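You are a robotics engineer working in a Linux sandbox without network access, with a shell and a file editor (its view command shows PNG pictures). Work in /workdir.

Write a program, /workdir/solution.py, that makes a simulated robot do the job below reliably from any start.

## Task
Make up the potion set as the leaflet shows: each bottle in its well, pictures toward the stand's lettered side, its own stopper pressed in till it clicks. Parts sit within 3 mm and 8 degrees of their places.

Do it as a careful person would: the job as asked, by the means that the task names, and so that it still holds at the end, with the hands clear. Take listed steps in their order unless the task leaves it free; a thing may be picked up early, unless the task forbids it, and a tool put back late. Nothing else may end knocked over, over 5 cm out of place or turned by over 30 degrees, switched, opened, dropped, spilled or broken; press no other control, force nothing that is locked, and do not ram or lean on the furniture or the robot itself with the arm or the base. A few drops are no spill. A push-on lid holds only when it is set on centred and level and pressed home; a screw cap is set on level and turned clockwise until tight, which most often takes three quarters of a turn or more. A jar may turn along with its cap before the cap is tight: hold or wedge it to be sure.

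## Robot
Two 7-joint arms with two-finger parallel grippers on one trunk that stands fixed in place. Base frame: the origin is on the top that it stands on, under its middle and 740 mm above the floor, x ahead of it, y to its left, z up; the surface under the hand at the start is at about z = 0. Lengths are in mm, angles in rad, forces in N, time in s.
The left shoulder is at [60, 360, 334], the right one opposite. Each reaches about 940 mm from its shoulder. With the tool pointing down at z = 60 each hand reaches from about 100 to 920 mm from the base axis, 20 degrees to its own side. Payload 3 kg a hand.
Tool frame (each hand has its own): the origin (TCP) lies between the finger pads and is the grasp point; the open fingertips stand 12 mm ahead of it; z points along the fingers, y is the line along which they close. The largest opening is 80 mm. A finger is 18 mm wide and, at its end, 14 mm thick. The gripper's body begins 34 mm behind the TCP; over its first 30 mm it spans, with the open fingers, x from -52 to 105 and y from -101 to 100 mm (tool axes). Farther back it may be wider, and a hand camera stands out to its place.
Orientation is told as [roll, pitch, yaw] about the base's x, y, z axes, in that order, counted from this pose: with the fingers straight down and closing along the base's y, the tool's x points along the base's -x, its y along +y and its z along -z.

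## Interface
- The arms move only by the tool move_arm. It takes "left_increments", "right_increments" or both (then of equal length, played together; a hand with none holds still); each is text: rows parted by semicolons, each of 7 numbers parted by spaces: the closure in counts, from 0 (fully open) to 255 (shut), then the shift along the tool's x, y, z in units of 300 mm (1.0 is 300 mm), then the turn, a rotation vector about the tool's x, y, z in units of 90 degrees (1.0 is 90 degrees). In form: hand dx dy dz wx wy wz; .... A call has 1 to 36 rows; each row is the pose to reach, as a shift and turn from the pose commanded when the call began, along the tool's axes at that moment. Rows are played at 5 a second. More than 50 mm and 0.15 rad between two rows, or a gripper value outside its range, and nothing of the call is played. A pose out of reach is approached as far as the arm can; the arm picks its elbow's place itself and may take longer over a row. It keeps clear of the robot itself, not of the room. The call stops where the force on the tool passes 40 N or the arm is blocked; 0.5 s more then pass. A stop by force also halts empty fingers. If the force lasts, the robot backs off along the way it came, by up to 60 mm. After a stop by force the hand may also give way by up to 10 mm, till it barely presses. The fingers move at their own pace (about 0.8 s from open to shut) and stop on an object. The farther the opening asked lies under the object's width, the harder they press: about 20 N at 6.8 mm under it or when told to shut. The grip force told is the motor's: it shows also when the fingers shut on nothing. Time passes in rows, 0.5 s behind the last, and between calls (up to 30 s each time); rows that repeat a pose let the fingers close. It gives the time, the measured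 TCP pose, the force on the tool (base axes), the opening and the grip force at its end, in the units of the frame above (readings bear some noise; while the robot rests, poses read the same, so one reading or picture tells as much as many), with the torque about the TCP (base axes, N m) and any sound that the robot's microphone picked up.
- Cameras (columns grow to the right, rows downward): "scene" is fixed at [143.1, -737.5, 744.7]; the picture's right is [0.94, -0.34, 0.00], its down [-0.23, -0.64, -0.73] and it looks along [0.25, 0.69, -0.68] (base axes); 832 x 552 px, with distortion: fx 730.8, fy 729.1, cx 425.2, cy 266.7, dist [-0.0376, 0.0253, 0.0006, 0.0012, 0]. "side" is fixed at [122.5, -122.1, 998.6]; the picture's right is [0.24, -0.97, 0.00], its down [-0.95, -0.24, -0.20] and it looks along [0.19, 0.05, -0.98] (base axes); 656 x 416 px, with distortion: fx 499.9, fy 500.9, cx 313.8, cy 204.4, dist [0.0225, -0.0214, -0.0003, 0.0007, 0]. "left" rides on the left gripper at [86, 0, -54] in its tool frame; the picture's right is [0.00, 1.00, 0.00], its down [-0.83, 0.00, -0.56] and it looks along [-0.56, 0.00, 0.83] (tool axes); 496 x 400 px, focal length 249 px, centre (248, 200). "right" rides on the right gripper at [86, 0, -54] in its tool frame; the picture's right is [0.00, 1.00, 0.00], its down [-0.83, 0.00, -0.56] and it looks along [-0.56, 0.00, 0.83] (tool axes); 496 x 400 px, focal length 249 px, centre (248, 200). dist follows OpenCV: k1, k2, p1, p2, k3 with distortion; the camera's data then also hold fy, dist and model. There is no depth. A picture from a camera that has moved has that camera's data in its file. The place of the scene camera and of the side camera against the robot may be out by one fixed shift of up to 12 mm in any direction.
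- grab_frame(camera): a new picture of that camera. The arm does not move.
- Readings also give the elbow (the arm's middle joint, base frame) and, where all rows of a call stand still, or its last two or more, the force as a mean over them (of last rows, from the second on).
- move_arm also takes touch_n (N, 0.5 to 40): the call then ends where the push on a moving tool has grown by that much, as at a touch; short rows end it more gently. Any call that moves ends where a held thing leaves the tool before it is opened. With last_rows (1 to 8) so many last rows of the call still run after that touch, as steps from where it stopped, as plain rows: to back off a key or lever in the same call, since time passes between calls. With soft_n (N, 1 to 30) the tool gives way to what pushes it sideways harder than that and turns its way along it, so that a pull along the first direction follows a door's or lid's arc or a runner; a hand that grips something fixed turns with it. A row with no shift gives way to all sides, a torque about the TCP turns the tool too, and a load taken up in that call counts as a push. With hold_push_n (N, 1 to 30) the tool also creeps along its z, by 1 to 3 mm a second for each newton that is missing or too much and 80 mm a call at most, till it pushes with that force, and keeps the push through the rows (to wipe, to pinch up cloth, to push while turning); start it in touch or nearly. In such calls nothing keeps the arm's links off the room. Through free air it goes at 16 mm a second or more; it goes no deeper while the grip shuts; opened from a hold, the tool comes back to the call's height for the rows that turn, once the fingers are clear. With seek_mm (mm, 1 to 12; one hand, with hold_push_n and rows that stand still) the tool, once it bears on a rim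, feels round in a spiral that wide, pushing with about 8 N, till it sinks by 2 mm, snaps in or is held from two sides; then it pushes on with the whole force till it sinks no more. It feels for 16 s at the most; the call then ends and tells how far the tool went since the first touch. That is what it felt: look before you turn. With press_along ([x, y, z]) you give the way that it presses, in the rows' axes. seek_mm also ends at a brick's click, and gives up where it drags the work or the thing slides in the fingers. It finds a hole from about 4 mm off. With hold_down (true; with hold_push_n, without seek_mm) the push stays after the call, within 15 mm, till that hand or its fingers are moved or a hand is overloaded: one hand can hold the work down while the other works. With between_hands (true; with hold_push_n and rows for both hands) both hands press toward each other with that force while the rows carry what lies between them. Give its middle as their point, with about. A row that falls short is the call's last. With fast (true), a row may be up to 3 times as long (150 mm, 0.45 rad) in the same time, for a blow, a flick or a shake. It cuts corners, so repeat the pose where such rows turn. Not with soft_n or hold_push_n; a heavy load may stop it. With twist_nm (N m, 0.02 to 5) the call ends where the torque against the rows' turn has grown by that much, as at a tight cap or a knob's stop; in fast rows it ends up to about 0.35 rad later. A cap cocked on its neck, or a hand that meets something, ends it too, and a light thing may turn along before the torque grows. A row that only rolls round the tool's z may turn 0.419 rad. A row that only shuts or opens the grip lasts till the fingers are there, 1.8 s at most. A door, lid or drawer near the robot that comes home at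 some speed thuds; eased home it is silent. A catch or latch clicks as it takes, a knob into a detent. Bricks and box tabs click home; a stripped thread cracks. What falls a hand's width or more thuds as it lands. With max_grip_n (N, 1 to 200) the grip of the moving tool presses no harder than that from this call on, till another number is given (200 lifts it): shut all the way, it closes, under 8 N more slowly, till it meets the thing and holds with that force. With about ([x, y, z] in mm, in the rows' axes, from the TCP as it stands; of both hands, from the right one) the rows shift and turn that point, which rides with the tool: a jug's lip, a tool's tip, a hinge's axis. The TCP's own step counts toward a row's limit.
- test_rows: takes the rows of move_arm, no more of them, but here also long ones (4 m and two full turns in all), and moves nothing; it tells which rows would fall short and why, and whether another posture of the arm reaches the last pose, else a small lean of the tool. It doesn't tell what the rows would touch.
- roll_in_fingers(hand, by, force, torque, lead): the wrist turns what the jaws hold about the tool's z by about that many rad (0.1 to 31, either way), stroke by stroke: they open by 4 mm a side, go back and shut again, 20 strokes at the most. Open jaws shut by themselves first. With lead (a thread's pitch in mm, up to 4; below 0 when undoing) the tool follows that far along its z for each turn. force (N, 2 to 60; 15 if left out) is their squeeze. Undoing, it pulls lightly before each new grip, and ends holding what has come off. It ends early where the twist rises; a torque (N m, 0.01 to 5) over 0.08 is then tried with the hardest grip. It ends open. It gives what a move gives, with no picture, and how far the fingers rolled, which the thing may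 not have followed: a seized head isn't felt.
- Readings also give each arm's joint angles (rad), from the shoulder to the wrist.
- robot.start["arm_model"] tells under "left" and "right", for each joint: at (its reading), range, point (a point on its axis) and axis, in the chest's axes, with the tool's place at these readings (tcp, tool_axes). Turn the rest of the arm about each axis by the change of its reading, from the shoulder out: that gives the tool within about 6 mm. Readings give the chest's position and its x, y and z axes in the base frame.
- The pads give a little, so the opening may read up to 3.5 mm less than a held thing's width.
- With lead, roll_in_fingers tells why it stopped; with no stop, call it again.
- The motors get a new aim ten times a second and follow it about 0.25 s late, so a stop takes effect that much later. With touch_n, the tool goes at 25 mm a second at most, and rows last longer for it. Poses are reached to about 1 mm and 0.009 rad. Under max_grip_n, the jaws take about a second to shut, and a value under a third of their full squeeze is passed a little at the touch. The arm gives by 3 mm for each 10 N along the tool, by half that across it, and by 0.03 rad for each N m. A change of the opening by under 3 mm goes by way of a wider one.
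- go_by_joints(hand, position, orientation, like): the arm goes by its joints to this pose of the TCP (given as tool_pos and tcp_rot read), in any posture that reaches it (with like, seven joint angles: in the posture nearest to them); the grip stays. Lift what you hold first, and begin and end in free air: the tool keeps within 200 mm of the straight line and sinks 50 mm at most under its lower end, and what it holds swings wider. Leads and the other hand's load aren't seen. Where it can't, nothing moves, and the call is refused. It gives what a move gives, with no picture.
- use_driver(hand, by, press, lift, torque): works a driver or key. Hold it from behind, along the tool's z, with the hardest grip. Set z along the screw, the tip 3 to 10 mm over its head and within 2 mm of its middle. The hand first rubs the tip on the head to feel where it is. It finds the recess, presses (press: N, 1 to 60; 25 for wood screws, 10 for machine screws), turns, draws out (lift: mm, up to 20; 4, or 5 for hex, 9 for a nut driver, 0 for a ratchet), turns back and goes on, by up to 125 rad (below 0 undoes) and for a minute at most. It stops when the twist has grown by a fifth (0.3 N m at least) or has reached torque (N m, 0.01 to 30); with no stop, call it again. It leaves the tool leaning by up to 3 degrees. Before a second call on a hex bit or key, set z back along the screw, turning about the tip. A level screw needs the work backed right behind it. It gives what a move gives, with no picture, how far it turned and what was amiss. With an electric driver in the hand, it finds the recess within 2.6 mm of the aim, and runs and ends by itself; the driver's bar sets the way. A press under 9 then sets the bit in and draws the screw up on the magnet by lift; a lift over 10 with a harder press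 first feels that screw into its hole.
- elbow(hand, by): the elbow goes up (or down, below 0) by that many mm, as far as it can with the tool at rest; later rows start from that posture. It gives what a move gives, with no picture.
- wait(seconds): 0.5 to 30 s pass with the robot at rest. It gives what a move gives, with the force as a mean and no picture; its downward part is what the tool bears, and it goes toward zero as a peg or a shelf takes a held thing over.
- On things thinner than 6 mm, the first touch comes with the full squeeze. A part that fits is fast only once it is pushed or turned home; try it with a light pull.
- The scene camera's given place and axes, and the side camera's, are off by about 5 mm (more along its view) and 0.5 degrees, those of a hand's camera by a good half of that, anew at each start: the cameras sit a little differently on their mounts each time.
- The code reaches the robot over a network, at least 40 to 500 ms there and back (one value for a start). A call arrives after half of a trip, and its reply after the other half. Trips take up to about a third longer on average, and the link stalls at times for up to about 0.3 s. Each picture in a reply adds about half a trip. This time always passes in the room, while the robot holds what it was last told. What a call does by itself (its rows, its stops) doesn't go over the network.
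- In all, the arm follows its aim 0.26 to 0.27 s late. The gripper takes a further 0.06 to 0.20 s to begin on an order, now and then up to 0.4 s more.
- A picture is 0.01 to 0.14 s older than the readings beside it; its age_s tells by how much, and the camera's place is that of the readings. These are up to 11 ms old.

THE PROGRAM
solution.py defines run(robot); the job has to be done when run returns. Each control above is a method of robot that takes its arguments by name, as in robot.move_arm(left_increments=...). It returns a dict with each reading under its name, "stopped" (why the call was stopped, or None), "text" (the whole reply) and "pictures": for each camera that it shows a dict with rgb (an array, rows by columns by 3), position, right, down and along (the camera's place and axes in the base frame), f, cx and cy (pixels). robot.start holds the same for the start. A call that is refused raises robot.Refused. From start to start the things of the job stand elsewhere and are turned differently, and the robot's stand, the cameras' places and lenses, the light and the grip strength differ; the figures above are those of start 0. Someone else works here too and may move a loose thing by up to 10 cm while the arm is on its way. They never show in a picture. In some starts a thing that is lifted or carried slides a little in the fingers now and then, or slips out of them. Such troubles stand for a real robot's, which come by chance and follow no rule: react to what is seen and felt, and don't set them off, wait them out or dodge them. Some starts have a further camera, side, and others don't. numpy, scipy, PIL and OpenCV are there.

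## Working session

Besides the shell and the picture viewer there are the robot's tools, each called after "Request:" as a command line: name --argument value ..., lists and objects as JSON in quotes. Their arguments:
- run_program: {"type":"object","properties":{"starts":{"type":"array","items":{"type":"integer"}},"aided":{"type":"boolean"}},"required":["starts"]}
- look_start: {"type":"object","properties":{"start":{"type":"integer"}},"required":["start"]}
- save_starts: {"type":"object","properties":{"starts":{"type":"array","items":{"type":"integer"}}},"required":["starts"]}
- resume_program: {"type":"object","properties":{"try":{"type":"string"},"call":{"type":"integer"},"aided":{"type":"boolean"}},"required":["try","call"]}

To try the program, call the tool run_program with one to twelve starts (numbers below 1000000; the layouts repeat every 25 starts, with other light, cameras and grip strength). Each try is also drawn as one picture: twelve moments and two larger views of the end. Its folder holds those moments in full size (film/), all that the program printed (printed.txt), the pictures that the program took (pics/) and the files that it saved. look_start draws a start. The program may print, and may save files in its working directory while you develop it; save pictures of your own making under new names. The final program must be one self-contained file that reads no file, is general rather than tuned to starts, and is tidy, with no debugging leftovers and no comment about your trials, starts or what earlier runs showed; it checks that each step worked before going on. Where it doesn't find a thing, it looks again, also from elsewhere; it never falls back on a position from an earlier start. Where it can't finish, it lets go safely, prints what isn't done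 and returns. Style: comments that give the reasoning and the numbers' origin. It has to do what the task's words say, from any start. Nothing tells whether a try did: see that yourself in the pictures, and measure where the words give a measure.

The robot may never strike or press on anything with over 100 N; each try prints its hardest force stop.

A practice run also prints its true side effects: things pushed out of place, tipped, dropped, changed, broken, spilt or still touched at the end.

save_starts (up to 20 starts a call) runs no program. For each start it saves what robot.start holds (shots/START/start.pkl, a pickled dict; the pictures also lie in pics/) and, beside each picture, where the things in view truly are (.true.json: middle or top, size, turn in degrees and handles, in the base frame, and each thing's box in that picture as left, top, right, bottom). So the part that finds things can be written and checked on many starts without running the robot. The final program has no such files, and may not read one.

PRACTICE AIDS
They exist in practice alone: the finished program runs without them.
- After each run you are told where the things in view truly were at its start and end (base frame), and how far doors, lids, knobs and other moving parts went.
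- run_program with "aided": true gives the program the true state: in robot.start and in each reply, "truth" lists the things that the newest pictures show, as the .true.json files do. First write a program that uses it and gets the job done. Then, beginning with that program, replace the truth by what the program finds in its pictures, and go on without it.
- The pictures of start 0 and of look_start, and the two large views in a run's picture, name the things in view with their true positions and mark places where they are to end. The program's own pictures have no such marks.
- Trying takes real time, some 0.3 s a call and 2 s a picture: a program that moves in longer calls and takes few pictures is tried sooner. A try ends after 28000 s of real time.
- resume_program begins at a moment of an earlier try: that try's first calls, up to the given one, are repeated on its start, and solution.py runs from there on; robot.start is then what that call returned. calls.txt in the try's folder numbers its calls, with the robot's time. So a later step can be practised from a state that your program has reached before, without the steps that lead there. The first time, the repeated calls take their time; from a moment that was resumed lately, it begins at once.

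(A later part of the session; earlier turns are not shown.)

View /workdir/runs/038_start7013/film.png

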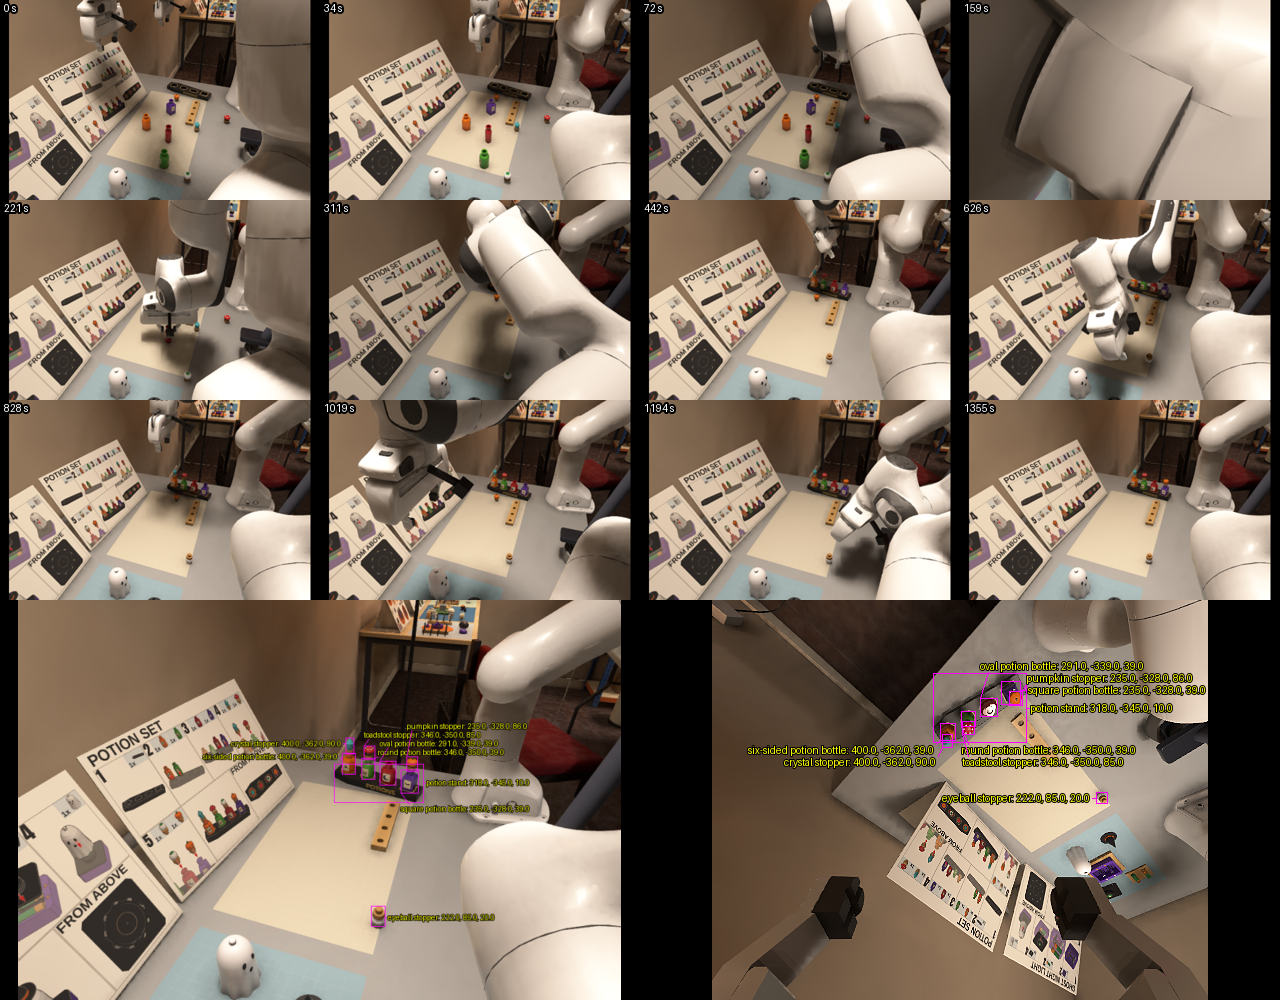

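```bash
cd /workdir; cat src/g_zchoose.py; cat pv.py; ls runs/038_start7013/pics | wc -l; head -5 runs/038_start7013/calls.txt | cut -c1-200
```

```text
# ----------------------------------------------------------- choosing a move

HOVER = 55.0  # the open fingers wait this far above a grasp, which is clear of the part's top
LIFT = 20.0   # a part is first raised this far, straight up


def depth_of(kind):
    """How deep a part goes into its well or neck."""
    return WELL_DEPTH if kind.is_bottle else PLUG_LENGTH


@dataclass(eq=False)
class Move:
    """One arm takes a part by one grasp and brings it to a goal."""
    cost: float
    arm: Arm
    grasp: Grasp
    goal: np.ndarray
    final: bool = False

    @property
    def opening(self):
        return self.grasp.width + 2 * FINGER_GAP

    def entry(self, kind):
        """How far above its goal the carried part comes to a halt."""
        return 14 + self.final * depth_of(kind)


class Planner:
    """Weighs the ways to move one part, on the table as it is now.  obstacles has those of each arm."""

    def __init__(self, kind, table, obstacles):
        self.kind, self.table, self.obstacles = kind, table, obstacles
        self.pose = table.at[kind]
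        self.known = {}  # many grasps and goals share their tool poses

    def effort(self, arm, poses, opening):
        """The cost of taking or giving in these poses; the way up from there may lead past a shoulder."""
        keys = [(arm, opening, row.tobytes()) for row in np.int32(np.round(poses[:, :3] * [50, 50, 50, 1]))]
        new = {key: pose for key, pose in zip(keys, poses) if key not in self.known}
        if new:
            poses, obstacles = np.array(list(new.values())), self.obstacles[arm]
            cost = discomfort(arm, poses, opening, obstacles)
            above = raised(poses[np.isfinite(cost)], HOVER + 40)
            cost[np.isfinite(cost)] += np.minimum(0.5 * discomfort(arm, above, opening, obstacles), 12)
            self.known.update(zip(new, cost))
        return np.array([self.known[key] for key in keys])

    def blindness(self, poses, goal):
        """How far the part's well or neck is hidden from the camera, when the tool is just above these poses."""
        depth = depth_of(self.kind)
        beside = [rod(*apply(self.table.at[other], [(0, 0, 10), (0, 0, other.height - 5)]), 12)
                  for other in self.table.seated if other is not PARTNER.get(self.kind)]
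        return hidden(raised(poses, depth + 9), goal[:3, 3] + depth * UP, np.vstack([POST] + beside))

    def moves(self, pose, goals, choice, final=False):
        """The ways to bring the part from this pose to one of the goals, by one of these grasps."""
        moves = []
        for arm, width in product(self.obstacles, {grasp.width for grasp in choice}):
            grasps = [grasp for grasp in choice if grasp.width == width]
            tools, opening = np.array([grasp.tool for grasp in grasps]), width + 2 * FINGER_GAP
            taking = self.effort(arm, pose @ tools, opening) + [grasp.cost for grasp in grasps]
            index = np.flatnonzero(np.isfinite(taking))
            if len(index):
                taking[index] += 10 * hidden(raised(pose, HOVER) @ tools[index], middle_of(self.kind, pose))
                ends = np.concatenate([goal @ tools[index] for goal in goals])
                costs = taking[index] + self.effort(arm, ends, opening).reshape(len(goals), -1)
                if final:
                    costs += 4 * self.blindness(ends, goals[0]).reshape(costs.shape)
                # A short turn of the wrist under load is the safer one.
                costs += [[0.3 * length(turn_between(pose, goal))] for goal in goals]
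                moves += [Move(costs[g, i], arm, grasps[index[i]], goals[g], final)
                          for g, i in np.argwhere(np.isfinite(costs))]
        return moves

    def relays(self, spot, goals):
        """Moves to a free spot, where the part stands or lies as it does now, each with the cost of going on."""
        kind, pose, grasps = self.kind, self.pose, grasps_of(self.kind)
        tilt = 0 if tilt_of(pose) < 0.5 else min(kind.rests, key=lambda rest: abs(rest - tilt_of(pose)))
        roll = np.arctan2(pose[2, 1], -pose[2, 0]) if tilt else 0
        rests = [resting(kind, tilt, yaw, roll, spot) for yaw in YAWS]
        onward = {id(rest): min([move.cost for move in self.moves(rest, goals[::1 + len(goals) // 13], grasps)] + [40])
                  for rest in rests}
        return [replace(move, cost=move.cost + 3 + onward[id(move.goal)])
                for move in self.moves(pose, rests, grasps + (skew_grasps(kind, pose) if tilt else []))]

    def prices(self, moves, at_work, failures):
        """The moves' costs, raised for a change of arms and for tool poses like those that have failed."""
        arms = np.array([move.arm.sign for move in moves])
        tools = np.array([move.grasp.tool for move in moves])
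        ends = np.stack([self.pose @ tools, np.array([move.goal for move in moves]) @ tools], 1)
        prices = [move.cost for move in moves] + 1.5 * (arms != at_work.sign)
        for arm, failed in failures:
            unlike = (((ends - failed)[..., :3, :] / [0.6, 0.6, 0.6, 40]) ** 2).sum((2, 3))  # 1 at 25 degrees or 40 mm
            prices += (arms == arm.sign) * (0.2 + 6 * np.exp(-unlike).sum(1))
        return prices

    def choices(self, ready, at_work, failures):
        """Moves to try, the most promising first; failures may grow meanwhile.

        They lead to the part's place if it is ready for that, else to a free
        spot; where those are hard or have failed, there are ways round.
        """
        kind, fallen = self.kind, tilt_of(self.pose) > 0.5
        spots, home = self.table.free_spots(kind), self.table.ahead(kind).home(kind)
        if not kind.is_bottle:
            goals = [home @ spin('z', turn) for turn in np.arange(0, TURN, rad(30 if kind.turns else 15))]
        elif ready:
            goals = [home]
        else:
            goals = [resting(kind, 0, yaw, 0, spot) for spot in spots for yaw in YAWS]
            spots = spots if fallen else []
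        moves = self.moves(self.pose, goals, grasps_of(kind), ready) if ready or kind.is_bottle else []
        easy = 16 if fallen else 11  # standing a part up takes a grasp that leans far, and costs more in any case
        for _ in range(30):
            while spots and (not moves or self.prices(moves, at_work, failures).min() > easy):
                moves, easy = moves + self.relays(spots.pop(0), goals), 45
            if moves:
                yield moves.pop(self.prices(moves, at_work, failures).argmin())

    def carry(self, move):
        """A clear way from just above the part's place to just above its goal, with 2 mm to spare, or None."""
        tool = move.grasp.tool
        start, goal = raised(self.pose @ tool, LIFT), raised(move.goal @ tool, move.entry(self.kind))
        load = apply(inverse(tool), self.kind.skin)
        return next(routes(move.arm, start, goal, move.grasp.width, self.obstacles[move.arm], load, 0.5), None)
"""views from a run's pics folder (unaided runs)"""
exec(open('/workdir/st.py').read())
import json,os
def pics(run):
    d=glob.glob(f'/workdir/runs/{run}*')[0]
    names=sorted((int(os.path.basename(f).split('_')[0]),f) for f in glob.glob(d+'/pics/*.png') if not os.path.basename(f).startswith('000'))
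    calls=[l.split() for l in open(d+'/calls.txt') if 'grab_frame' in l]
    return [(int(c[0]),float(c[1]),f) for c,(n,f) in zip(calls,names)]
CAMS={'left':Camera(),'right':Camera()}
def pview(f,opening=80):
    p=json.load(open(f[:-3]+'json')); p['rgb']=cv2.imread(f)[:,:,::-1].copy()
    return View(CAMS['left' if 'left' in f else 'right'],p,opening)
def calibrated(ps):
    vs=[pview(f) for c,t,f in ps[:16]]
    for cam in CAMS.values(): balance(cam,[v for v in vs[:10] if v.camera is cam])
    table=Table(); table.leaflets=find_leaflets(vs[:10]); table.take_stand(vs[:10])
    for more in (vs[10:13],vs[13:16]):
        cam=more[0].camera; cam.calibrated=True
        stand,a,b=fit_stand([v for v in vs[:10] if v.camera is cam]+more,table.stand,(7,4,2,1.5),(),cam); table.move_stand(stand); print('cal',a,b)
    return table
490
1 0.8 s move_arm
2 1.8 s move_arm
3 2.0 s test_rows
4 2.1 s test_rows
5 4.7 s move_arm
```

```bash
cd /workdir; cat src/f_plan.py; cat wrap.py
```

```text
# ------------------------------------------------------------------ planning

FINGER_GAP = 5.0  # room on each side of a part when the fingers go round it


@dataclass(eq=False)
class Grasp:
    tool: np.ndarray  # in the part's frame
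    width: float
    cost: float


def clears_hand(kind, tool):
    """Whether the part stays off the hand's body, which is all boxes from the seventh on."""
    midair = shift(300, 0, 500)
    return hand_clearance([midair @ tool], 80, balls(apply(midair, kind.skin), 0), 6)[0] > 4


@lru_cache(maxsize=None)
def grasps_of(kind):
    """All ways to take a part: the pads close across its axis, and the hand may lean about the line between them.

    The fingertips stand 12 mm ahead of the TCP, so the TCP is held back from the axis where the table is near.
    """
    anyhow = np.arange(24) * TURN / 24
    if kind.is_bottle:
        # The faces guide a bottle best.  The lip, which lets it turn and from which a short slide drops it, is
        # for when they can't be got at, and the edges between them for when it lies on one of them.
        edges = {'orange': rad(range(0, 360, 60)), 'red': rad([0, 180])}.get(kind.colour, ())
        holds = [(41, 4, kind.flats or anyhow, 0), (68, 4.5, anyhow, 10), (41, 4, edges, 5)]
    elif kind.colour == 'cyan':  # the crystal tapers, so it is held by its collar
        holds = [(16, 8, anyhow, 0), (17, 4, anyhow, 1)]
    elif kind.colour == 'white':  # a ball turns freely between the pads, unless they reach its collar too
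        holds = [(24, back, anyhow, cost) for back, cost in ((3.4, 0), (7, 1.5))]
    else:
        holds = [(kind.mark, back, anyhow, cost) for back, cost in ((-1, 0), (4, 0.5), (7, 2))]
    grasps = []
    for height, back, directions, cost in holds:
        near = kind.corners if not kind.is_bottle or height < 50 else kind.pieces[2].corners
        for lean in range(-110, 111, 10):
            tools = [tool_pose((0, 0, height), direction - TURN / 4, rad(lean)) @ shift(0, 0, -back)
                     for direction in directions]
            if tools and clears_hand(kind, tools[0]):
                # A camera that is raised sees less of the part's foot.
                total = cost + (lean / (22 if lean > 0 else 30)) ** 2
                grasps += [Grasp(tool, round(np.ptp(near @ tool[:3, 1])), total) for tool in tools]
    return grasps


def skew_grasps(kind, pose):
    """Ways to take a fallen part at any angle to its axis, which do for getting it out of a tight place.

    Where its middle can't be got at, an end may be: a bottle's foot, shoulder or neck, or a stopper's collar.
    """
    heights, grasps = (kind.mark, 10, 45, 62) if kind.is_bottle else (kind.mark, 13), []
    for height, yaw, pitch in lattice(heights, np.arange(24) * TURN / 24, rad(np.arange(-30, 51, 10))):
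        point = apply(pose, [0, 0, height])
        # The fingertips' lowest edge stays 3 mm above the table.
        back = max(3, 12 + (3 + 9 * abs(np.sin(pitch)) - point[2]) / np.cos(pitch))
        tool = inverse(pose) @ tool_pose(point, yaw, pitch) @ shift(0, 0, -back)
        x, y, _ = apply(inverse(tool), kind.skin).T
        y = y[np.abs(x) < 14]
        tool = tool @ shift(0, (y.min() + y.max()) / 2, 0)
        if np.ptp(y) < 64 and clears_hand(kind, tool):
            skew = np.arcsin(min(1, abs(tool[2, 1])))
            cost = 10 + 5 * skew + (pitch / 0.5) ** 2 + 4 * (height != kind.mark)
            grasps.append(Grasp(tool, 8 * np.ceil(np.ptp(y) / 8), cost))
    return grasps


def discomfort(arm, poses, opening, obstacles, least=2.0):
    """A cost for each tool pose that grows near obstacles and the joints' ends; infinite where it can't be."""
    cost = np.full(len(poses), np.inf)
    index = np.flatnonzero((poses[:, 2, 2] < -0.25) & (np.abs(poses[:, 2, 1]) < 0.2))  # fingers down and level
    if len(index):
        joints, spare = arm.solve(poses[index])
        # By swinging its elbow the robot gets a little past the ends that this model sees.
        index, joints, spare = (values[spare > -0.08] for values in (index, joints, spare))
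    if len(index):
        links = link_clearance(arm, joints, obstacles)
        gaps = np.minimum(hand_clearance(poses[index], opening, obstacles), links)
        # The robot's own check may object to links that come within 50 mm of the post or the other arm.
        crowding = 3 * ramp(gaps, least + 12, least) ** 2 + 0.5 * ramp(gaps, 40, 0) + 2.5 * ramp(links, 55, 5)
        strain = 3 * ramp(spare, 0.4, 0.06) ** 2 + 6 * ramp(spare, 0.06, -0.08)
        cost[index] = np.where(gaps > least, crowding + strain, np.inf)
    return cost


def link_clearance(arm, joints, obstacles):
    links = arm.links(joints)
    gaps = to_fence(links[..., :3], links[..., 3:])
    for radius in np.unique(obstacles[:, 3]):
        distance = cKDTree(obstacles[obstacles[:, 3] == radius, :3]).query(links[..., :3], distance_upper_bound=250)[0]
        gaps = np.minimum(gaps, distance - radius - links[..., 3])
    return gaps.min(1)


def hidden(poses, point, behind=POST):
    """For each tool pose, from 0 to 1: how far these balls hide a point from the camera."""
    eyes = (poses @ HAND_CAMERA)[:, None, :3, 3]
    ways = point - eyes
    along = np.clip(((behind[:, :3] - eyes) * ways).sum(2) / length(ways) ** 2, 0, 1)
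    return ramp((length(eyes + along[..., None] * ways - behind[:, :3]) - behind[:, 3]).min(1), 15, -5)


def routes(arm, start, goal, opening, obstacles, load=None, leeway=2.5):
    """Clear ways from start to goal, the plainest first: straight up, round the shoulder, straight down.

    load is the held part's skin in the tool frame.  It is carried low, so that it has not far to fall;
    but where there is room, the way runs and ends higher by as much as it can slide down between the
    pads.  An empty hand passes above the tallest part (115 mm).
    """
    step = 44 if load is None else 34
    sags = [0] if load is None else [max(0, (load @ goal[2, :3]).max()), 0]
    tree = cKDTree(obstacles[obstacles[:, 3] < 15, :3])  # the things on the table, without the robot's own parts
    known = {}

    def room(poses):
        gaps = hand_clearance(poses, opening, obstacles)
        if load is None:
            return gaps
        skins = apply_each(poses, load)
        posts = length(skins[:, ::4, None] - POST[:, :3]) - POST[:, 3]
        return np.min([gaps, tree.query(skins, distance_upper_bound=40)[0].min(1), skins[..., 2].min(1) - 5,
                       posts.min((1, 2)) + 5], 0)

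    # Near its ends a way need not be freer than they are, less the leeway.
    ends = np.array([start, goal])
    at_ends, for_links = room(ends) - leeway, min(0, link_clearance(arm, arm.solve(ends)[0], obstacles).min() - leeway)

    def is_clear(a, b):
        key = np.round([a, b], 3).tobytes()
        if key not in known:
            poses = np.array(arm.sweep(a, b, 20) + [b])
            needed = np.minimum(13, (at_ends + 0.25 * length(poses[:, None, :2, 3] - ends[:, :2, 3])).min(1))
            known[key] = (np.all(room(poses) >= needed)
                          and link_clearance(arm, arm.solve(poses[::-2])[0], obstacles).min() >= for_links)
        return known[key]

    def exits(pose, z):
        """Straight up to this height; or, out of a tight place, toward the hub after, while or before rising."""
        aside = shift(*70 * unit((arm.hub - pose)[:3, 3] * [1, 1, 0])) @ pose
        above, beside, level = (raised(p, max(0, z - p[2, 3]))
                                for p in (pose, aside, arm.unfold(arm.fold(aside) * [1, 1, 1, 1, 0, 0])))
        return [[above], [above, beside], [level], [aside, beside]]

    lowest = max(min(start[2, 3], goal[2, 3]), 150 if load is None else 0)
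    plans = [(0, 0)] + [pair for way in (1, 2, 3) for pair in ((way, 0), (0, way), (way, way))]
    for (out, back), by_hub in product(plans, (False, True)):
        for z in lowest + np.array([0, 20, 40, 65, 95, 135, 190, 260]):
            first, last = [start] + exits(start, z)[out], exits(goal, z)[back][::-1] + [goal]
            corners = first + by_hub * [raised(arm.hub, z - arm.hub[2, 3])] + last
            if all(is_clear(a, b) for part in (first, last, corners) for a, b in pairwise(part)):
                for sag in sags:
                    legs = list(pairwise([start] + [raised(corner, sag) for corner in corners[1:]]))
                    if all(is_clear(a, b) for a, b in legs):
                        # The arm follows 0.26 s late and cuts corners, so each leg eases to a halt.
                        yield [pose for a, b in legs for pose in arm.sweep(a, b, step)] + [raised(goal, sag)]
                break


def thinned(poses, most=30):
    """Fewer poses of the same way, for the robot's own check."""
    return [poses[i] for i in np.unique(np.linspace(0, len(poses) - 1, min(most, 2 + len(poses) // 3)).astype(int))]


def viewpoints(point, distances=(190, 250), elevations=(42, 55, 70)):
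    """Tool poses from which the camera has this point clear of the fingers."""
    poses = []
    for distance, elevation, azimuth, aside in lattice(distances, rad(elevations), np.arange(24) * TURN / 24,
                                                       rad([-25, 0, 25])):
        eye = point + distance * np.array([np.cos(azimuth) * np.cos(elevation), np.sin(azimuth) * np.cos(elevation),
                                           np.sin(elevation)])
        # With the fingers straight down the camera looks 56 degrees below level.
        pose = tool_pose(eye, azimuth + np.pi + aside, elevation - rad(56 + 7))
        poses.append(pose @ shift(*-HAND_CAMERA[:3, 3]))
    return np.array(poses)


# ===== development wrapper (not part of the final program) =====
import pickle, time, traceback, sys
np.set_printoptions(precision=2, suppress=True, linewidth=220)
_LOG, _TRACE = [], []
def _t(*a): _TRACE.append('[%d] ' % len(_LOG) + ' '.join(str(x) for x in a))
def _p(P): return '%s yaw %.1f tilt %.1f' % (P[:3, 3], np.degrees(heading(P[:, 0])), np.degrees(tilt_of(P))) if P is not None else None
class _Rec:
    def __init__(s, r): s.r, s.start, s.Refused = r, r.start, r.Refused
    def __getattr__(s, name):
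        def call(**kw):
            try: rep = getattr(s.r, name)(**kw)
            except s.Refused as e:
                _LOG.append((name, kw, str(e))); _t('REFUSED', name, e); raise
            keep = dict(rep)
            keep['pictures'] = {c: dict(p, rgb=cv2.imencode('.png', np.asarray(p['rgb']))[1]) for c, p in rep.get('pictures', {}).items()}
            _LOG.append((name, kw, keep))
            if name == 'move_arm':
                h = [k for k in kw if 'incr' in k][0].split('_')[0]
                extra = [l for l in rep['text'].split('\n') if not l.startswith(('left_', 'right_', 'chest', 't:')) and 'joints allow' not in l]
                _t('  move', h, kw[h + '_increments'].count(';') + 1, {k: v for k, v in kw.items() if 'incr' not in k}, 't', rep['t'], rep[h + '_tool_pos'], rep[h + '_tcp_rot'], 'F', rep[h + '_wrist_force'], 'w', rep[h + '_gripper_width'], rep[h + '_grip_force'], 'elb', round(rep[h + '_elbow'][2]), 'j3', rep[h + '_joint angles'][2], extra or '')
            elif name == 'go_by_joints': _t('  joints', np.array(kw['like']), rep[kw['hand'] + '_joint angles'], 't', rep['t'], rep['stopped'])
            elif name == 'test_rows' and 'fall short' in rep['text']: _t('  test', rep['text'][:300].replace('\n', ' '))
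            return rep
        return call
def _spy(owner, name, show):
    old = owner[name] if isinstance(owner, dict) else getattr(owner, name)
    def new(*a, **k):
        r = old(*a, **k); m = show(r, *a, **k)
        if m: _t(name, m)
        return r
    owner.__setitem__(name, new) if isinstance(owner, dict) else setattr(owner, name, new)
def _enter(owner, name):
    old = getattr(owner, name)
    def new(s, *a, **k):
        _t('>>', name, *[getattr(x, 'name', getattr(x, 'side', '')) for x in a]); return old(s, *a, **k)
    setattr(owner, name, new)
_G = globals()
_spy(_G, 'fit_stand', lambda r, v, *a, **k: '%d views %s agree %d of %d' % (len(v), _p(r[0]), r[1], r[2]) if sys._getframe(2).f_code.co_name not in ('find_stand', '<listcomp>') else None)
_spy(_G, 'search_part', lambda r, v, kind, *a, **k: '%s %s score %.2f' % (kind.name, _p(r[0]), r[1]))
_spy(_G, 'search_propped', lambda r, v, kind, *a, **k: '%s %s score %.2f' % (kind.name, _p(r[0]), r[1]))
_spy(_G, 'search_well', lambda r, v, kind, *a, **k: '%s %s score %.2f' % (kind.name, _p(r[0]), r[1]) if r[1] > 0.1 else None)
_spy(_G, 'fit_part', lambda r, v, kind, *a, **k: '%s %s%s support %.2f' % (kind.name, 'HELD ' if k.get('held') else '', _p(r[0]), r[1]) if len(v) < 2 and not k.get('held') else None)
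_spy(_G, 'likeness', lambda r, v, *a: '%.2f' % r if sys._getframe(2).f_code.co_name not in ('search_part', '<genexpr>', '<listcomp>', 'best_of', 'climb', 'fit_held') else None)
_spy(_G, 'label_evidence', lambda r, v, kind, *a: '%s best %.0f ev %.2f seen %.2f %s' % (kind.name, np.degrees(r[0][r[1].argmax()]), r[1].max(), r[2][r[1].argmax()], (r[1], r[2]) if kind.flats else ''))
_spy(Job, 'approach', lambda r, s, kind, *a: '%s %s cost %.1f final %s width %s height %s lean %.0f goal %s' % (kind.name, r.arm.side, r.cost, r.final, r.grasp.width, round(r.grasp.tool[2, 3]), np.degrees(np.arcsin(r.grasp.tool[2, 0])), _p(r.goal)))
def _true(job, view):
    for t in _LOG[-1][2].get('truth') or []:
        n = t['name'].split()
        if n[0] == job.load.name.split()[0] and n[-1] == job.load.name.split()[-1]:
            mid = apply(view.tool @ job.held, [0, 0, job.load.height / 2])
            return 'TRUE-belief mid(base) %s %s' % (np.array(t['centre']) - mid, {k: v for k, v in t.items() if k in ('yaw', 'tilt')})
    return ''
_spy(Job, 'in_hand', lambda r, s, view, *a: 'belief %s %s moved %.1f' % (_p(s.held), _true(s, view), r))
_spy(Job, 'inspect', lambda r, s, kind: '%s %s off %.1f' % (kind.name, _p(s.table.at[kind]), np.degrees(length(turn_between(s.table.at[kind], s.table.stand)))))
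_spy(Arm, 'slide', lambda r, s, goal, *a, **k: 'to %s miss %s' % (goal[:3, 3], (s.pose[:3, 3] - goal[:3, 3])))
_spy(Arm, 'look', lambda r, s: '%s tool %s cam-reading %s' % (s.side, r.tool[:3, 3], r.tool[:3, 3] - s.pose[:3, 3]))
_spy(Job, 'has_swung', lambda r, *a: 'YES' if r else None)
for _n in ('survey', 'calibrate', 'find_label', 'take', 'place', 'find', 'back_off', 'inspect', 'set_down', 'press', 'insert'):
    if hasattr(Job, _n): _enter(Job, _n)
_oinit = Setback.__init__
def _sinit(s, *a): _oinit(s, *a); _t('SETBACK', *a)
Setback.__init__ = _sinit
_STATES = {}
_olook = Arm.look
def _look(s):
    v = _olook(s); v.call = len(_LOG); return v
Arm.look = _look
_obring = Job.bring
def _bring(job, kind, *a, **kw):
    tb = job.table
    _STATES[len(_LOG)] = dict(stand=tb.stand, at={k.name: p for k, p in tb.at.items()}, sure=[k.name for k in tb.sure], seated=[k.name for k in tb.seated], leaflets=tb.leaflets, clutter=tb.clutter,
        cams={a.side: (a.camera.mount, a.camera.grey, a.camera.calibrated) for a in job.arms}, arm=job.arm.side, shown={k.name: [v.call for v in vs] for k, vs in tb.shown.items()})
    _t('== bring', kind.name, kw)
    return _obring(job, kind, *a, **kw)
Job.bring = _bring
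def _resume(robot):
    import glob
    name, call = open('/workdir/resume.txt').read().split(); call = int(call)
    d = glob.glob('/workdir/runs/%s*' % name)[0]
    start, log = pickle.load(open(d + '/log.pkl', 'rb')); st = pickle.load(open(d + '/states.pkl', 'rb'))[call]
    _LOG.extend(log[:call]); now = robot.start; robot.start = dict(start, **now)
    job = Job(robot); tb = job.table; K = {k.name: k for k in KINDS}; A = {a.side: a for a in job.arms}
    for h, (m, g, c) in st['cams'].items():
        A[h].camera.mount, A[h].camera.grey, A[h].camera.calibrated = (nudge(m) if m.ndim == 1 else m), g, c; A[h].order = min(80, A[h].opening + 0.4)
    def view(n):
        h = log[n - 1][1]['camera']; p = log[n - 1][2]['pictures'][h]
        w = [l[2][h + '_gripper_width'] for l in log[:n] if l[0] == 'move_arm' and not isinstance(l[2], str)][-1]
        v = View(A[h].camera, dict(p, rgb=cv2.imdecode(p['rgb'], 1)), w); v.call = n; return v
    V = {n: view(n) for n in set(sum(st['shown'].values(), []))}
    tb.stand, tb.leaflets, tb.clutter = st['stand'], st['leaflets'], st['clutter']
    tb.at = {K[n]: p for n, p in st['at'].items()}; tb.sure = {K[n] for n in st['sure']}; tb.seated = {K[n] for n in st['seated']}
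    tb.shown = {K[n]: [V[c] for c in cs] for n, cs in st['shown'].items()}; job.arm = A[st['arm']]
    job.lost = False
    job.work(); job.finish()
_run = run
def run(robot):
    t0 = time.time()
    rec = _Rec(robot)
    try: (_resume if robot.start['t'] > 1 else _run)(rec)
    except Exception: print(traceback.format_exc()[-300:]); _t(traceback.format_exc())
    start = dict(rec.start, pictures={}); pickle.dump(_STATES, open('states.pkl', 'wb'))
    pickle.dump((start, _LOG), open('log.pkl', 'wb')); open('trace.txt', 'w').write('\n'.join(_TRACE) + '\n')
```

```bash
cd /workdir; cat st.py; cat src/a_shapes.py | sed -n 28,200p
```

```text
"""state(run, call) -> table (saved state at or before that call), view(n)"""
exec(open('/workdir/replay.py').read())
class Run:
    def __init__(s,name):
        s.dir=glob.glob(f'/workdir/runs/{name}*')[0]; s.start,s.log=pickle.load(open(s.dir+'/log.pkl','rb')); s.states=pickle.load(open(s.dir+'/states.pkl','rb'))
        st=s.states[max(s.states)]; s.cams={h:Camera(nudge(c[0]) if c[0].ndim==1 else c[0],*c[1:]) for h,c in st['cams'].items()}
    def view(s,n):
        h=s.log[n-1][1]['camera']; p=s.log[n-1][2]['pictures'][h]
        w=([l[2][h+'_gripper_width'] for l in s.log[:n] if l[0]=='move_arm' and not isinstance(l[2],str)] or [80])[-1]
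        v=View(s.cams[h],dict(p,rgb=cv2.imdecode(p['rgb'],1)),w); v.call=n; return v
    def frames(s,a=1,b=None): return [n for n in range(a,min(b or 9999,len(s.log))+1) if s.log[n-1][0]=='grab_frame']
    def truth(s,n,kind,exact=False):
        for l in s.log[(n-1 if exact else 0):n][::-1]:
            for t in (l[2].get('truth') or [] if not isinstance(l[2],str) else []):
                if (kind_of(t['name']) is kind) if kind!='stand' else 'stand' in t['name']: return t
    def job(s,n):
        c=max(k for k in s.states if k<=n); st=s.states[c]
        class R: pass
        r=R(); r.start=dict(s.start); r.Refused=KeyError
        job=Job(r); tb=job.table; K={k.name:k for k in KINDS}
        for a in job.arms:
            a.camera=s.cams[a.side]; a.reading=[l[2] for l in s.log[:c] if l[0] in('move_arm','go_by_joints') and not isinstance(l[2],str)][-1]
        tb.stand,tb.leaflets,tb.clutter=st['stand'],st['leaflets'],st['clutter']
        tb.at={K[k]:p for k,p in st['at'].items()}; tb.sure={K[k] for k in st['sure']}; tb.seated={K[k] for k in st['seated']}
        job.arm=[a for a in job.arms if a.side==st['arm']][0]; job.call=c
        return job
def crop(v,point,half_mm=35,size=200,layer=None):
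    c=v.project(np.array([point]))[0]; half=half_mm*v.focal/v.depth(np.array(point)); k=size/2/half
    M=np.array([[k,0,size/2-k*c[0]],[0,k,size/2-k*c[1]]])
    src=v.raw[:,:,::-1].copy() if layer is None else np.uint8(np.dstack([v.layer(layer)*255]*3))
    im=cv2.warpAffine(src,M,(size,size),flags=cv2.INTER_CUBIC); cv2.putText(im,str(v.call),(2,12),0,.45,(0,255,255),1); return im
def sheet(ims,cols,name='v/a.png'):
    ims=list(ims); ims+=[ims[0]*0]*(-len(ims)%cols); cv2.imwrite('/workdir/'+name,np.vstack([np.hstack(ims[i:i+cols]) for i in range(0,len(ims),cols)]))
# ------------------------------------------------------------------ geometry

def frame(axes=np.eye(3), origin=(0, 0, 0)):
    pose = np.eye(4)
    pose[:3, :3], pose[:3, 3] = axes, origin
    return pose


def shift(x, y, z):
    return frame(origin=(x, y, z))


def spin(axis, angle):
    return frame(Rotation.from_euler(axis, angle).as_matrix())


def nudge(six):
    """The pose of a shift (first three numbers) and a rotation vector (last three)."""
    return frame(Rotation.from_rotvec(six[3:]).as_matrix(), six[:3])


def turn_between(a, b):
    """Rotation vector from pose a to pose b, in a's axes."""
    return Rotation.from_matrix(a[:3, :3].T @ b[:3, :3]).as_rotvec()


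def inverse(pose):
    return frame(pose[:3, :3].T, -pose[:3, :3].T @ pose[:3, 3])


def step_between(a, b):
    """The shift and the rotation vector from pose a to pose b, in a's axes."""
    return np.r_[(inverse(a) @ b)[:3, 3], turn_between(a, b)]


def apply(pose, points):
    return np.asarray(points, float) @ pose[:3, :3].T + pose[:3, 3]


def apply_each(poses, points):
    return points @ poses[:, :3, :3].transpose(0, 2, 1) + poses[:, None, :3, 3]


def length(vectors):
    return np.linalg.norm(vectors, axis=-1)


def unit(vectors):
    return vectors / np.maximum(length(vectors), 1e-9)[..., None]


def wrap(angle):
    return (angle + np.pi) % TURN - np.pi


def heading(vector):
    return np.arctan2(vector[1], vector[0])


def tilt_of(pose):
    return np.arccos(np.clip(pose[2, 2], -1, 1))


def lattice(*ranges):
    """All points of a grid, given as one array of values for each coordinate."""
    return np.stack(np.meshgrid(*ranges, indexing='ij'), -1).reshape(-1, len(ranges))


# -------------------------------------------------------------------- shapes
# The sizes of the set's parts, as measured in close pictures and between the jaws.
# A part's frame has its origin under the middle of its foot; a bottle's picture
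# and the stand's letters both face -y, so a seated bottle has the stand's axes.

def polygon(corners, rx=1.0, ry=None, first=0.0):
    angles = first + np.arange(corners) * TURN / corners
    return np.c_[rx * np.cos(angles), (ry or rx) * np.sin(angles)]


CIRCLE = polygon(24)


@dataclass(eq=False)
class Piece:
    """A convex piece: a cross-section, scaled at a few heights."""
    colour: str
    section: np.ndarray
    profile: list

    def __post_init__(self):
        self.corners = np.vstack([self.ring(z) for z, _ in self.profile])

    def ring(self, z):
        scale = np.interp(z, *zip(*self.profile))
        return np.c_[self.section * scale, np.full(len(self.section), z)]


@dataclass(eq=False)
class Kind:
    name: str
    colour: str
    pieces: list
    mark: float        # height of the middle of the coloured body or head
    flats: tuple = ()  # directions in which a bottle has faces for the pads
    rests: tuple = ()  # tilts at which it can lie on the table

    def __post_init__(self):
        self.corners = np.vstack([piece.corners for piece in self.pieces])
        self.height = self.corners[:, 2].max()
        self.is_bottle = self.height > 60
        self.turns = bool(self.flats) or self.colour == 'cyan'  # whether its outline shows a turn about its axis
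        self.signs = ('green', 'cork') if self.colour == 'white' else (self.colour,)  # what tells it from the table
        self.skin = np.vstack([piece.ring(z)[::max(1, len(piece.section) // 12)] for piece in self.pieces
                               for z in np.r_[piece.profile[0][0]:piece.profile[-1][0]:7, piece.profile[-1][0]]])


def bottle(name, colour, section, flats):
    return Kind(name + ' bottle', colour,
                [Piece(colour, section, [(0, 0.88), (1.9, 1), (47.5, 1), (51, 0.94), (54.5, 0.8)]),
                 Piece(colour, CIRCLE, [(54, 8.9), (67, 8.9)]),
                 Piece(colour, CIRCLE, [(67, 10.25), (70.1, 10.25)])],
                25, tuple(rad(flats)), (rad(90),))


def stopper(name, colour, head, mark, rests):
    return Kind(name + ' stopper', colour,
                [Piece('cork', CIRCLE, [(0, 4.5), (2, 6.3), (9, 6.3)]),
                 Piece('cork', CIRCLE, [(9.4, 10.2), (17.3, 10.2), (18.3, 9.2)])] + head,
                mark, rests=tuple(rad(rests)))


# In the order of the leaflet's steps, which is also that of the wells.
BOTTLES = [bottle('six-sided', 'orange', polygon(6, 18.5), range(30, 360, 60)),
           bottle('round', 'green', polygon(32, 16), ()),
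           bottle('oval', 'red', polygon(32, 19, 12.5), (90, 270)),
           bottle('square', 'purple', polygon(4, 15 * 2 ** 0.5, first=TURN / 8), range(0, 360, 90))]
STOPPERS = [
    stopper('crystal', 'cyan', [Piece('cyan', polygon(6), [(18.3, 7.5), (36, 10.3), (49.3, 0.3)])], 31, (94,)),
    stopper('toadstool', 'red',
            [Piece('white', CIRCLE, [(18.3, 5.5), (27.9, 4.5)]),
             Piece('red', CIRCLE, [(27.9, 12.9), (30.8, 13), (36, 9.2), (38.3, 5.5), (39.5, 1)])], 30, (82, 135)),
    stopper('eyeball', 'white',
            [Piece('white', CIRCLE, [(28.4 - 11.5 * np.cos(a), 11.5 * np.sin(a)) for a in np.linspace(0.5, 2.5, 10)]),
             Piece('green', CIRCLE, [(37.7, 6), (39.4, 3.3), (40, 1)])], 28.4, (88,)),
    stopper('pumpkin', 'orange',
            [Piece('orange', CIRCLE,
                   [(18.3, 9), (19, 11.2), (22, 12.1), (26, 12.4), (30, 12.3), (33.5, 10.5), (35, 4)]),
             Piece('stem', polygon(8), [(35, 1.8), (42, 1.8)])], 26, (80, 134))]
KINDS = BOTTLES + STOPPERS
PARTNER = dict(zip(STOPPERS, BOTTLES))  # the bottle that the leaflet shows under each stopper

STAND_TOP, WELL_DEPTH, PLUG_LENGTH = 20.0, 16.0, 9.0
STAND_OUTLINE = np.array([(-114, -22), (-70, -33), (114, -24), (114, 24), (-70, 33), (-114, 22)], float)
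WELLS = [shift(x, 0, 4) for x in (-84, -28, 28, 84)]  # a seated bottle in the stand's frame
SEAT = shift(0, 0, 61)                                # a seated stopper in its bottle's frame


def sunk(kind):
    """What shows of a seated part: a bottle stands 16 mm deep in its well, and a stopper's plug is hidden."""
    body = kind.pieces[0]
    shown = [replace(body, profile=[(STAND_TOP - 4.5, 1)] + body.profile[2:])] if kind.is_bottle else []
    return replace(kind, pieces=shown + kind.pieces[1:])


SUNK = {kind: sunk(kind) for kind in KINDS}

# The post between the arms has a flat bracket, here in slices, which reaches out over the table.
BRACKET = [lattice([x, x + 24], [-26, 26], [88, 106]) for x in range(-120, 72, 24)]
```

```bash
cd /workdir; cat src/e_arm.py
```

```text
# ------------------------------------------------------------------ the arms

class Setback(Exception):
    """A step did not go as it should; the job looks again and carries on."""


def tool_pose(position, yaw=0.0, pitch=0.0, roll=0.0):
    """Pitch above 0 raises the camera's side of the hand; at yaw 0 the camera looks along +x."""
    return frame(Rotation.from_euler('xyz', [roll, pitch, yaw]).as_matrix() * [-1, 1, -1], position)


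def raised(pose, by):
    return shift(0, 0, by) @ pose


def hand_boxes(opening):
    """The hand as boxes in the tool frame: (least corner, greatest corner).  The first two are the fingertips."""
    inner = opening / 2
    fingers = [[(-half, inner, front), (half, inner + thick, back)]
               for half, thick, front, back in ((9, 14, -6, 12), (10, 20, -14, -6), (10.5, 26, -34, -14))]
    mirrored = [[(a[0], -b[1], a[2]), (b[0], -a[1], b[2])] for a, b in fingers]
    return np.array([box for pair in zip(fingers, mirrored) for box in pair] + [
        [(-22, -101, -105), (22, 101, -34)],   # body
        [(-7, 40, -120), (7, 107, -68)],       # its cable
        [(-52, -18, -80), (-20, 18, -40)],     # the block behind it
        [(70, -16, -80), (106, 16, -42)],      # camera
        [(20, -16, -100), (100, 16, -68)],     # its strut
        [(-42, -90, -144), (42, -20, -106)],   # the last link's handle
        [(-48, -32, -250), (48, 32, -95)],     # the last link, as two crossed boxes
        [(-32, -48, -250), (32, 48, -95)]], float)


def balls(points, radius):
    """Obstacles are rows of x, y, z and a radius."""
    return np.c_[points, np.full(len(points), radius)]


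def rod(a, b, radius):
    return balls(np.linspace(a, b, 2 + int(2 * length(np.subtract(b, a)) / radius)), radius)


def to_fence(middles, halves):
    """The gap between boxes or balls and the bounds of the arms' space: the table, and 240 mm beside the arms' bases.

    The room beyond is not looked at, and may have a lamp or a wall.
    """
    return (np.minimum(middles - [-260, -600, 0], [900, 680, 2000] - middles) - halves).min(-1)


def hand_clearance(poses, opening, obstacles, first_box=0):
    """For each tool pose, the least gap between the hand and the obstacles or the table (counted up to 40 mm)."""
    poses, boxes = np.asarray(poses), hand_boxes(opening)
    middles, halves = boxes.mean(1), (boxes[:, 1] - boxes[:, 0]) / 2
    gaps = to_fence(apply_each(poses, middles), halves @ np.abs(poses[:, :3, :3]).transpose(0, 2, 1))
    # The table's height is known well, so the fingertips may come closer to it than to anything else.
    gaps = np.minimum(np.minimum(4 * gaps[:, :2].min(1), gaps[:, 2:].min(1)), 40)
    places, radii = obstacles[:, :3].T.copy(), obstacles[:, 3]
    within = np.add.outer([130, 162, 171], radii)  # 40 mm round all the boxes
    for i, pose in enumerate(poses):
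        local = pose[:3, :3].T @ (places - pose[:3, 3:])
        near = np.all(np.abs(local - [[18], [0], [-119]]) < within, 0)
        if near.any():
            beyond = np.abs(local[:, None, near] - middles.T[:, first_box:, None]) - halves.T[:, first_box:, None]
            distance = np.sqrt((np.maximum(beyond, 0) ** 2).sum(0)) + np.minimum(beyond.max(0), 0)
            gaps[i] = min(gaps[i], (distance - radii[near]).min())
    return gaps


# The post between the arms: its foot, its neck, its bracket and its slanting pole.
POST = np.vstack([balls(np.c_[CIRCLE * 39, np.full(len(CIRCLE), z)], 16) for z in (10, 30)]
                 + [rod((0, 0, 40), (0, 0, 75), 42), balls(lattice(np.arange(-110, 62, 19), [-15, 0, 15], [97]), 15),
                    rod((0, 0, 110), (-100, 0, 530), 30)])


class Arm:
    """One arm with its gripper and camera.  It moves along given poses; planning is the job's."""

    def __init__(self, robot, side):
        self.robot, self.side, self.reading = robot, side, robot.start
        self.sign = 1 if side == 'left' else -1
        model = robot.start['arm_model'][side]
        chest = frame(np.array(robot.start['chest axes']).T, robot.start['chest position'])
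        self.zero, self.limits = np.array(model['at']), np.array(model['range'])
        self.points, self.axes = apply(chest, model['point']), np.array(model['axis']) @ chest[:3, :3].T
        self.zero_tool = chest @ frame(np.array(model['tool_axes']).T, model['tcp'])
        self.camera = Camera()
        self.order = 80.0     # the opening last asked for; 0 grips
        self.clicked = False  # set by the sound of a stopper going home
        # High enough for the other arm to work underneath, and over the table: beside it there may be a wall or a lamp.
        self.park = tool_pose((300, 420 * self.sign, 570), -0.8 * self.sign)
        self.hub = tool_pose((360, 110 * self.sign, 240), -0.7 * self.sign)

    # ---- readings

    def ask(self, control, **arguments):
        """A sound is told in one reply only, so every call goes through here."""
        try:
            reply = getattr(self.robot, control)(**arguments)
        except self.robot.Refused as refusal:
            raise Setback(f'the robot refused {control}: {refusal}') from refusal
        self.clicked |= any(word in str(reply.get('heard')) for word in ('snap', 'click'))
        return reply

    @property
    def pose(self):
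        roll, pitch, yaw = self.reading[self.side + '_tcp_rot']
        return tool_pose(self.reading[self.side + '_tool_pos'], yaw, pitch, roll)

    @property
    def opening(self):
        return self.reading[self.side + '_gripper_width']

    @property
    def push(self):
        """How hard the tool presses down."""
        return self.reading[self.side + '_wrist_force'][2]

    def look(self):
        picture = self.ask('grab_frame', camera=self.side)['pictures'][self.side]
        return View(self.camera, picture, self.opening)

    # ---- kinematics

    def fold(self, pose):
        """A pose as radius and azimuth about the shoulder, height, wrist turn, pitch and roll.

        The wrist turn is the yaw less the azimuth; the last joint gives it 164
        degrees either way from a middle 45 degrees inward.  A straight line in
        these numbers keeps off both the arm's own base and that joint's ends.
        """
        offset = pose[:2, 3] - self.points[0, :2]
        roll, pitch, yaw = Rotation.from_matrix(pose[:3, :3] * [-1, 1, -1]).as_euler('xyz')
        middle = -self.sign * TURN / 8
        return np.array([length(offset), heading(offset), pose[2, 3],
                         middle + wrap(yaw - heading(offset) - middle), pitch, roll])

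    def unfold(self, numbers):
        radius, azimuth, z, wrist, pitch, roll = numbers
        x, y = self.points[0, :2] + radius * np.array([np.cos(azimuth), np.sin(azimuth)])
        return tool_pose((x, y, z), azimuth + wrist, pitch, roll)

    def forward(self, joints):
        """For rows of joint angles: the tool's axes and place, and a point and the axis of each joint."""
        turn, move = np.tile(np.eye(3), (len(joints), 1, 1)), np.zeros((len(joints), 3))
        points, axes = [], []
        for point, axis, angles in zip(self.points, self.axes, (joints - self.zero).T):
            points.append(turn @ point + move)
            axes.append(turn @ axis)
            turn = turn @ Rotation.from_rotvec(np.outer(angles, axis)).as_matrix()
            move = points[-1] - turn @ point
        return (turn @ self.zero_tool[:3, :3], turn @ self.zero_tool[:3, 3] + move,
                np.stack(points, 1), np.stack(axes, 1))

    def solve(self, poses):
        """Joint angles for these poses, elbow up, and how far each set stays from the joints' ends (rad)."""
        change = np.array([self.fold(pose) for pose in poses]) - self.fold(self.zero_tool)
        joints = np.tile(self.zero, (len(poses), 1))
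        joints[:, 0] += change[:, 1] * np.sign(self.axes[0, 2])
        joints[:, 6] += change[:, 3] * np.sign(self.axes[6, 2])
        for _ in range(24):
            turn, tip, points, axes = self.forward(joints)
            miss = np.c_[(poses[:, :3, 3] - tip) / 300,
                         Rotation.from_matrix(poses[:, :3, :3] @ turn.transpose(0, 2, 1)).as_rotvec()]
            slopes = np.concatenate([np.cross(axes, tip[:, None] - points) / 300, axes], 2)
            damped = slopes.transpose(0, 2, 1) @ slopes + 0.003 * np.eye(6)
            step = (slopes @ np.linalg.solve(damped, miss[..., None]))[..., 0]
            joints += step / np.maximum(1, np.abs(step).max(1, keepdims=True) / 0.25)
        spare = np.minimum(joints - self.limits[:, 0], self.limits[:, 1] - joints)
        spare[:, 3] = np.minimum(spare[:, 3], joints[:, 3] - 0.65)  # the elbow is straight at 0.47
        return joints, np.where(length(miss) < 0.01, spare.min(1), -1)

    def links(self, joints):
        """Balls round the forearm and the wrist, for rows of joint angles."""
        _, _, points, _ = self.forward(joints)
        elbow, wrist, last = points[:, 3], points[:, 5], points[:, 6]
        middles = np.stack([elbow + (wrist - elbow) * share for share in (0, 0.3, 0.55, 0.8, 1)] + [last], 1)
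        return np.concatenate([middles, np.broadcast_to([[75], [70], [65], [75], [75], [60]], (len(joints), 6, 1))], 2)

    def base(self):
        """The column, the housing behind it and the edges of the foot plate."""
        x, y, z = self.points[0]
        rear = [rod((x - 95, y + side * aside, height), (x - 22, y + side * aside, height), radius)
                for side in (-1, 1) for aside, height, radius in ((32, 50, 52), (82, 3, 18))]
        return np.vstack([rod((x, y, 0), (x, y, 50), 75), rod((x, y, 50), (x, y, z), 66), *rear])

    def parked_body(self):
        """The parked arm as the other one sees it; the last ball holds the hand with its camera."""
        joints = self.solve(self.park[None])[0]
        _, tip, points, axes = self.forward(joints)
        shoulder, across = points[0, 1], 70 * axes[0, 1]
        return np.vstack([self.base(), rod(shoulder - across, shoulder + across, 55), rod(shoulder, points[0, 3], 55),
                          balls(self.links(joints)[0, :, :3], 55), balls(tip + 80 * UP, 130)])

    # ---- moving

    def rows(self, start, poses):
        counts, turn, rows = round(255 * (1 - self.order / 80)), np.zeros(3), []
        for pose in poses:
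            short = turn_between(start, pose)  # past half a turn, the way round has to stay the same
            turn = min(short, short - TURN * unit(short), key=lambda way: length(way - turn))
            step = np.r_[(inverse(start) @ pose)[:3, 3] / 300, turn / (TURN / 4)]
            rows.append(f'{counts} ' + ' '.join(f'{value:.6f}' for value in step))
        return {self.side + '_increments': '; '.join(rows)}

    def reached(self, poses):
        """How many of these poses in a row the robot's own check lets the tool pass through."""
        try:
            short = re.search(r'fall short: row (\d+)', self.ask('test_rows', **self.rows(self.pose, poses))['text'])
        except Setback:
            return 0
        return int(short[1]) - 1 if short else len(poses)

    def is_at(self, pose):
        return length(self.pose[:3, 3] - pose[:3, 3]) < 6 and length(turn_between(self.pose, pose)) < 0.04

    def play(self, poses, start=None, **options):
        """Go through these poses, 0.2 s each.  Gives why the robot stopped, or None.

        Rows count from the commanded pose, which friction keeps a few mm from
        the true one; counting them from the measured pose takes that offset out.
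        """
        start = self.pose if start is None else start
        for first in range(0, len(poses), 36):
            batch = poses[first:first + 36]
            self.reading = self.ask('move_arm', **self.rows(start, batch), **options)
            if self.reading['stopped']:
                return self.reading['stopped']
            start = batch[-1]
        return None

    def slide(self, goal, step=15.0, start=None, **options):
        """A straight move in steps of at most so many mm."""
        start = self.pose if start is None else start
        move = step_between(start, goal)
        count = 1 + int(max(length(move[:3]) / step, length(move[3:]) / 0.1))
        return self.play([start @ nudge(move * k / count) for k in range(1, count + 1)], start, **options)

    def rise(self, by, step, **options):
        return self.slide(raised(self.pose, by), step, **options)

    @property
    def twisted(self):
        """The robot picks the elbow's place, and over many moves it winds the upper arm toward its stops."""
        return abs(self.reading[self.side + '_joint angles'][2]) > 1.2

    def swing(self, pose):
        """Go by the joints to a pose in free air, into the posture with the elbow on top."""
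        roll, pitch, yaw = Rotation.from_matrix(pose[:3, :3] * [-1, 1, -1]).as_euler('xyz')
        with suppress(Setback):
            self.reading = self.ask('go_by_joints', hand=self.side, position=pose[:3, 3].tolist(),
                                    orientation=[roll, pitch, yaw], like=self.solve(pose[None])[0][0].tolist())

    def set_opening(self, opening):
        self.order = float(np.clip(opening, 0, 80))
        self.play([self.pose] * 2)

    def sweep(self, start, goal, step):
        """Poses from start to goal round the shoulder, easing in and out; step is the longest in mm."""
        a, b = self.fold(start), self.fold(goal)
        way = length(np.array([b[0] - a[0], (b[1] - a[1]) * max(a[0], b[0]), b[2] - a[2]]))
        angle = length(np.array([b[1] - a[1] + b[3] - a[3], b[4] - a[4], b[5] - a[5]]))
        rows = max(way / step, angle / (0.0033 * step))
        count = int(np.ceil(rows)) + 2 if rows > 0.01 else 0
        speeds = np.minimum(np.minimum(np.arange(count) + 1, count - np.arange(count)), 3)
        return [self.unfold(a + (b - a) * share) for share in np.cumsum(speeds) / max(speeds.sum(), 1)]
```

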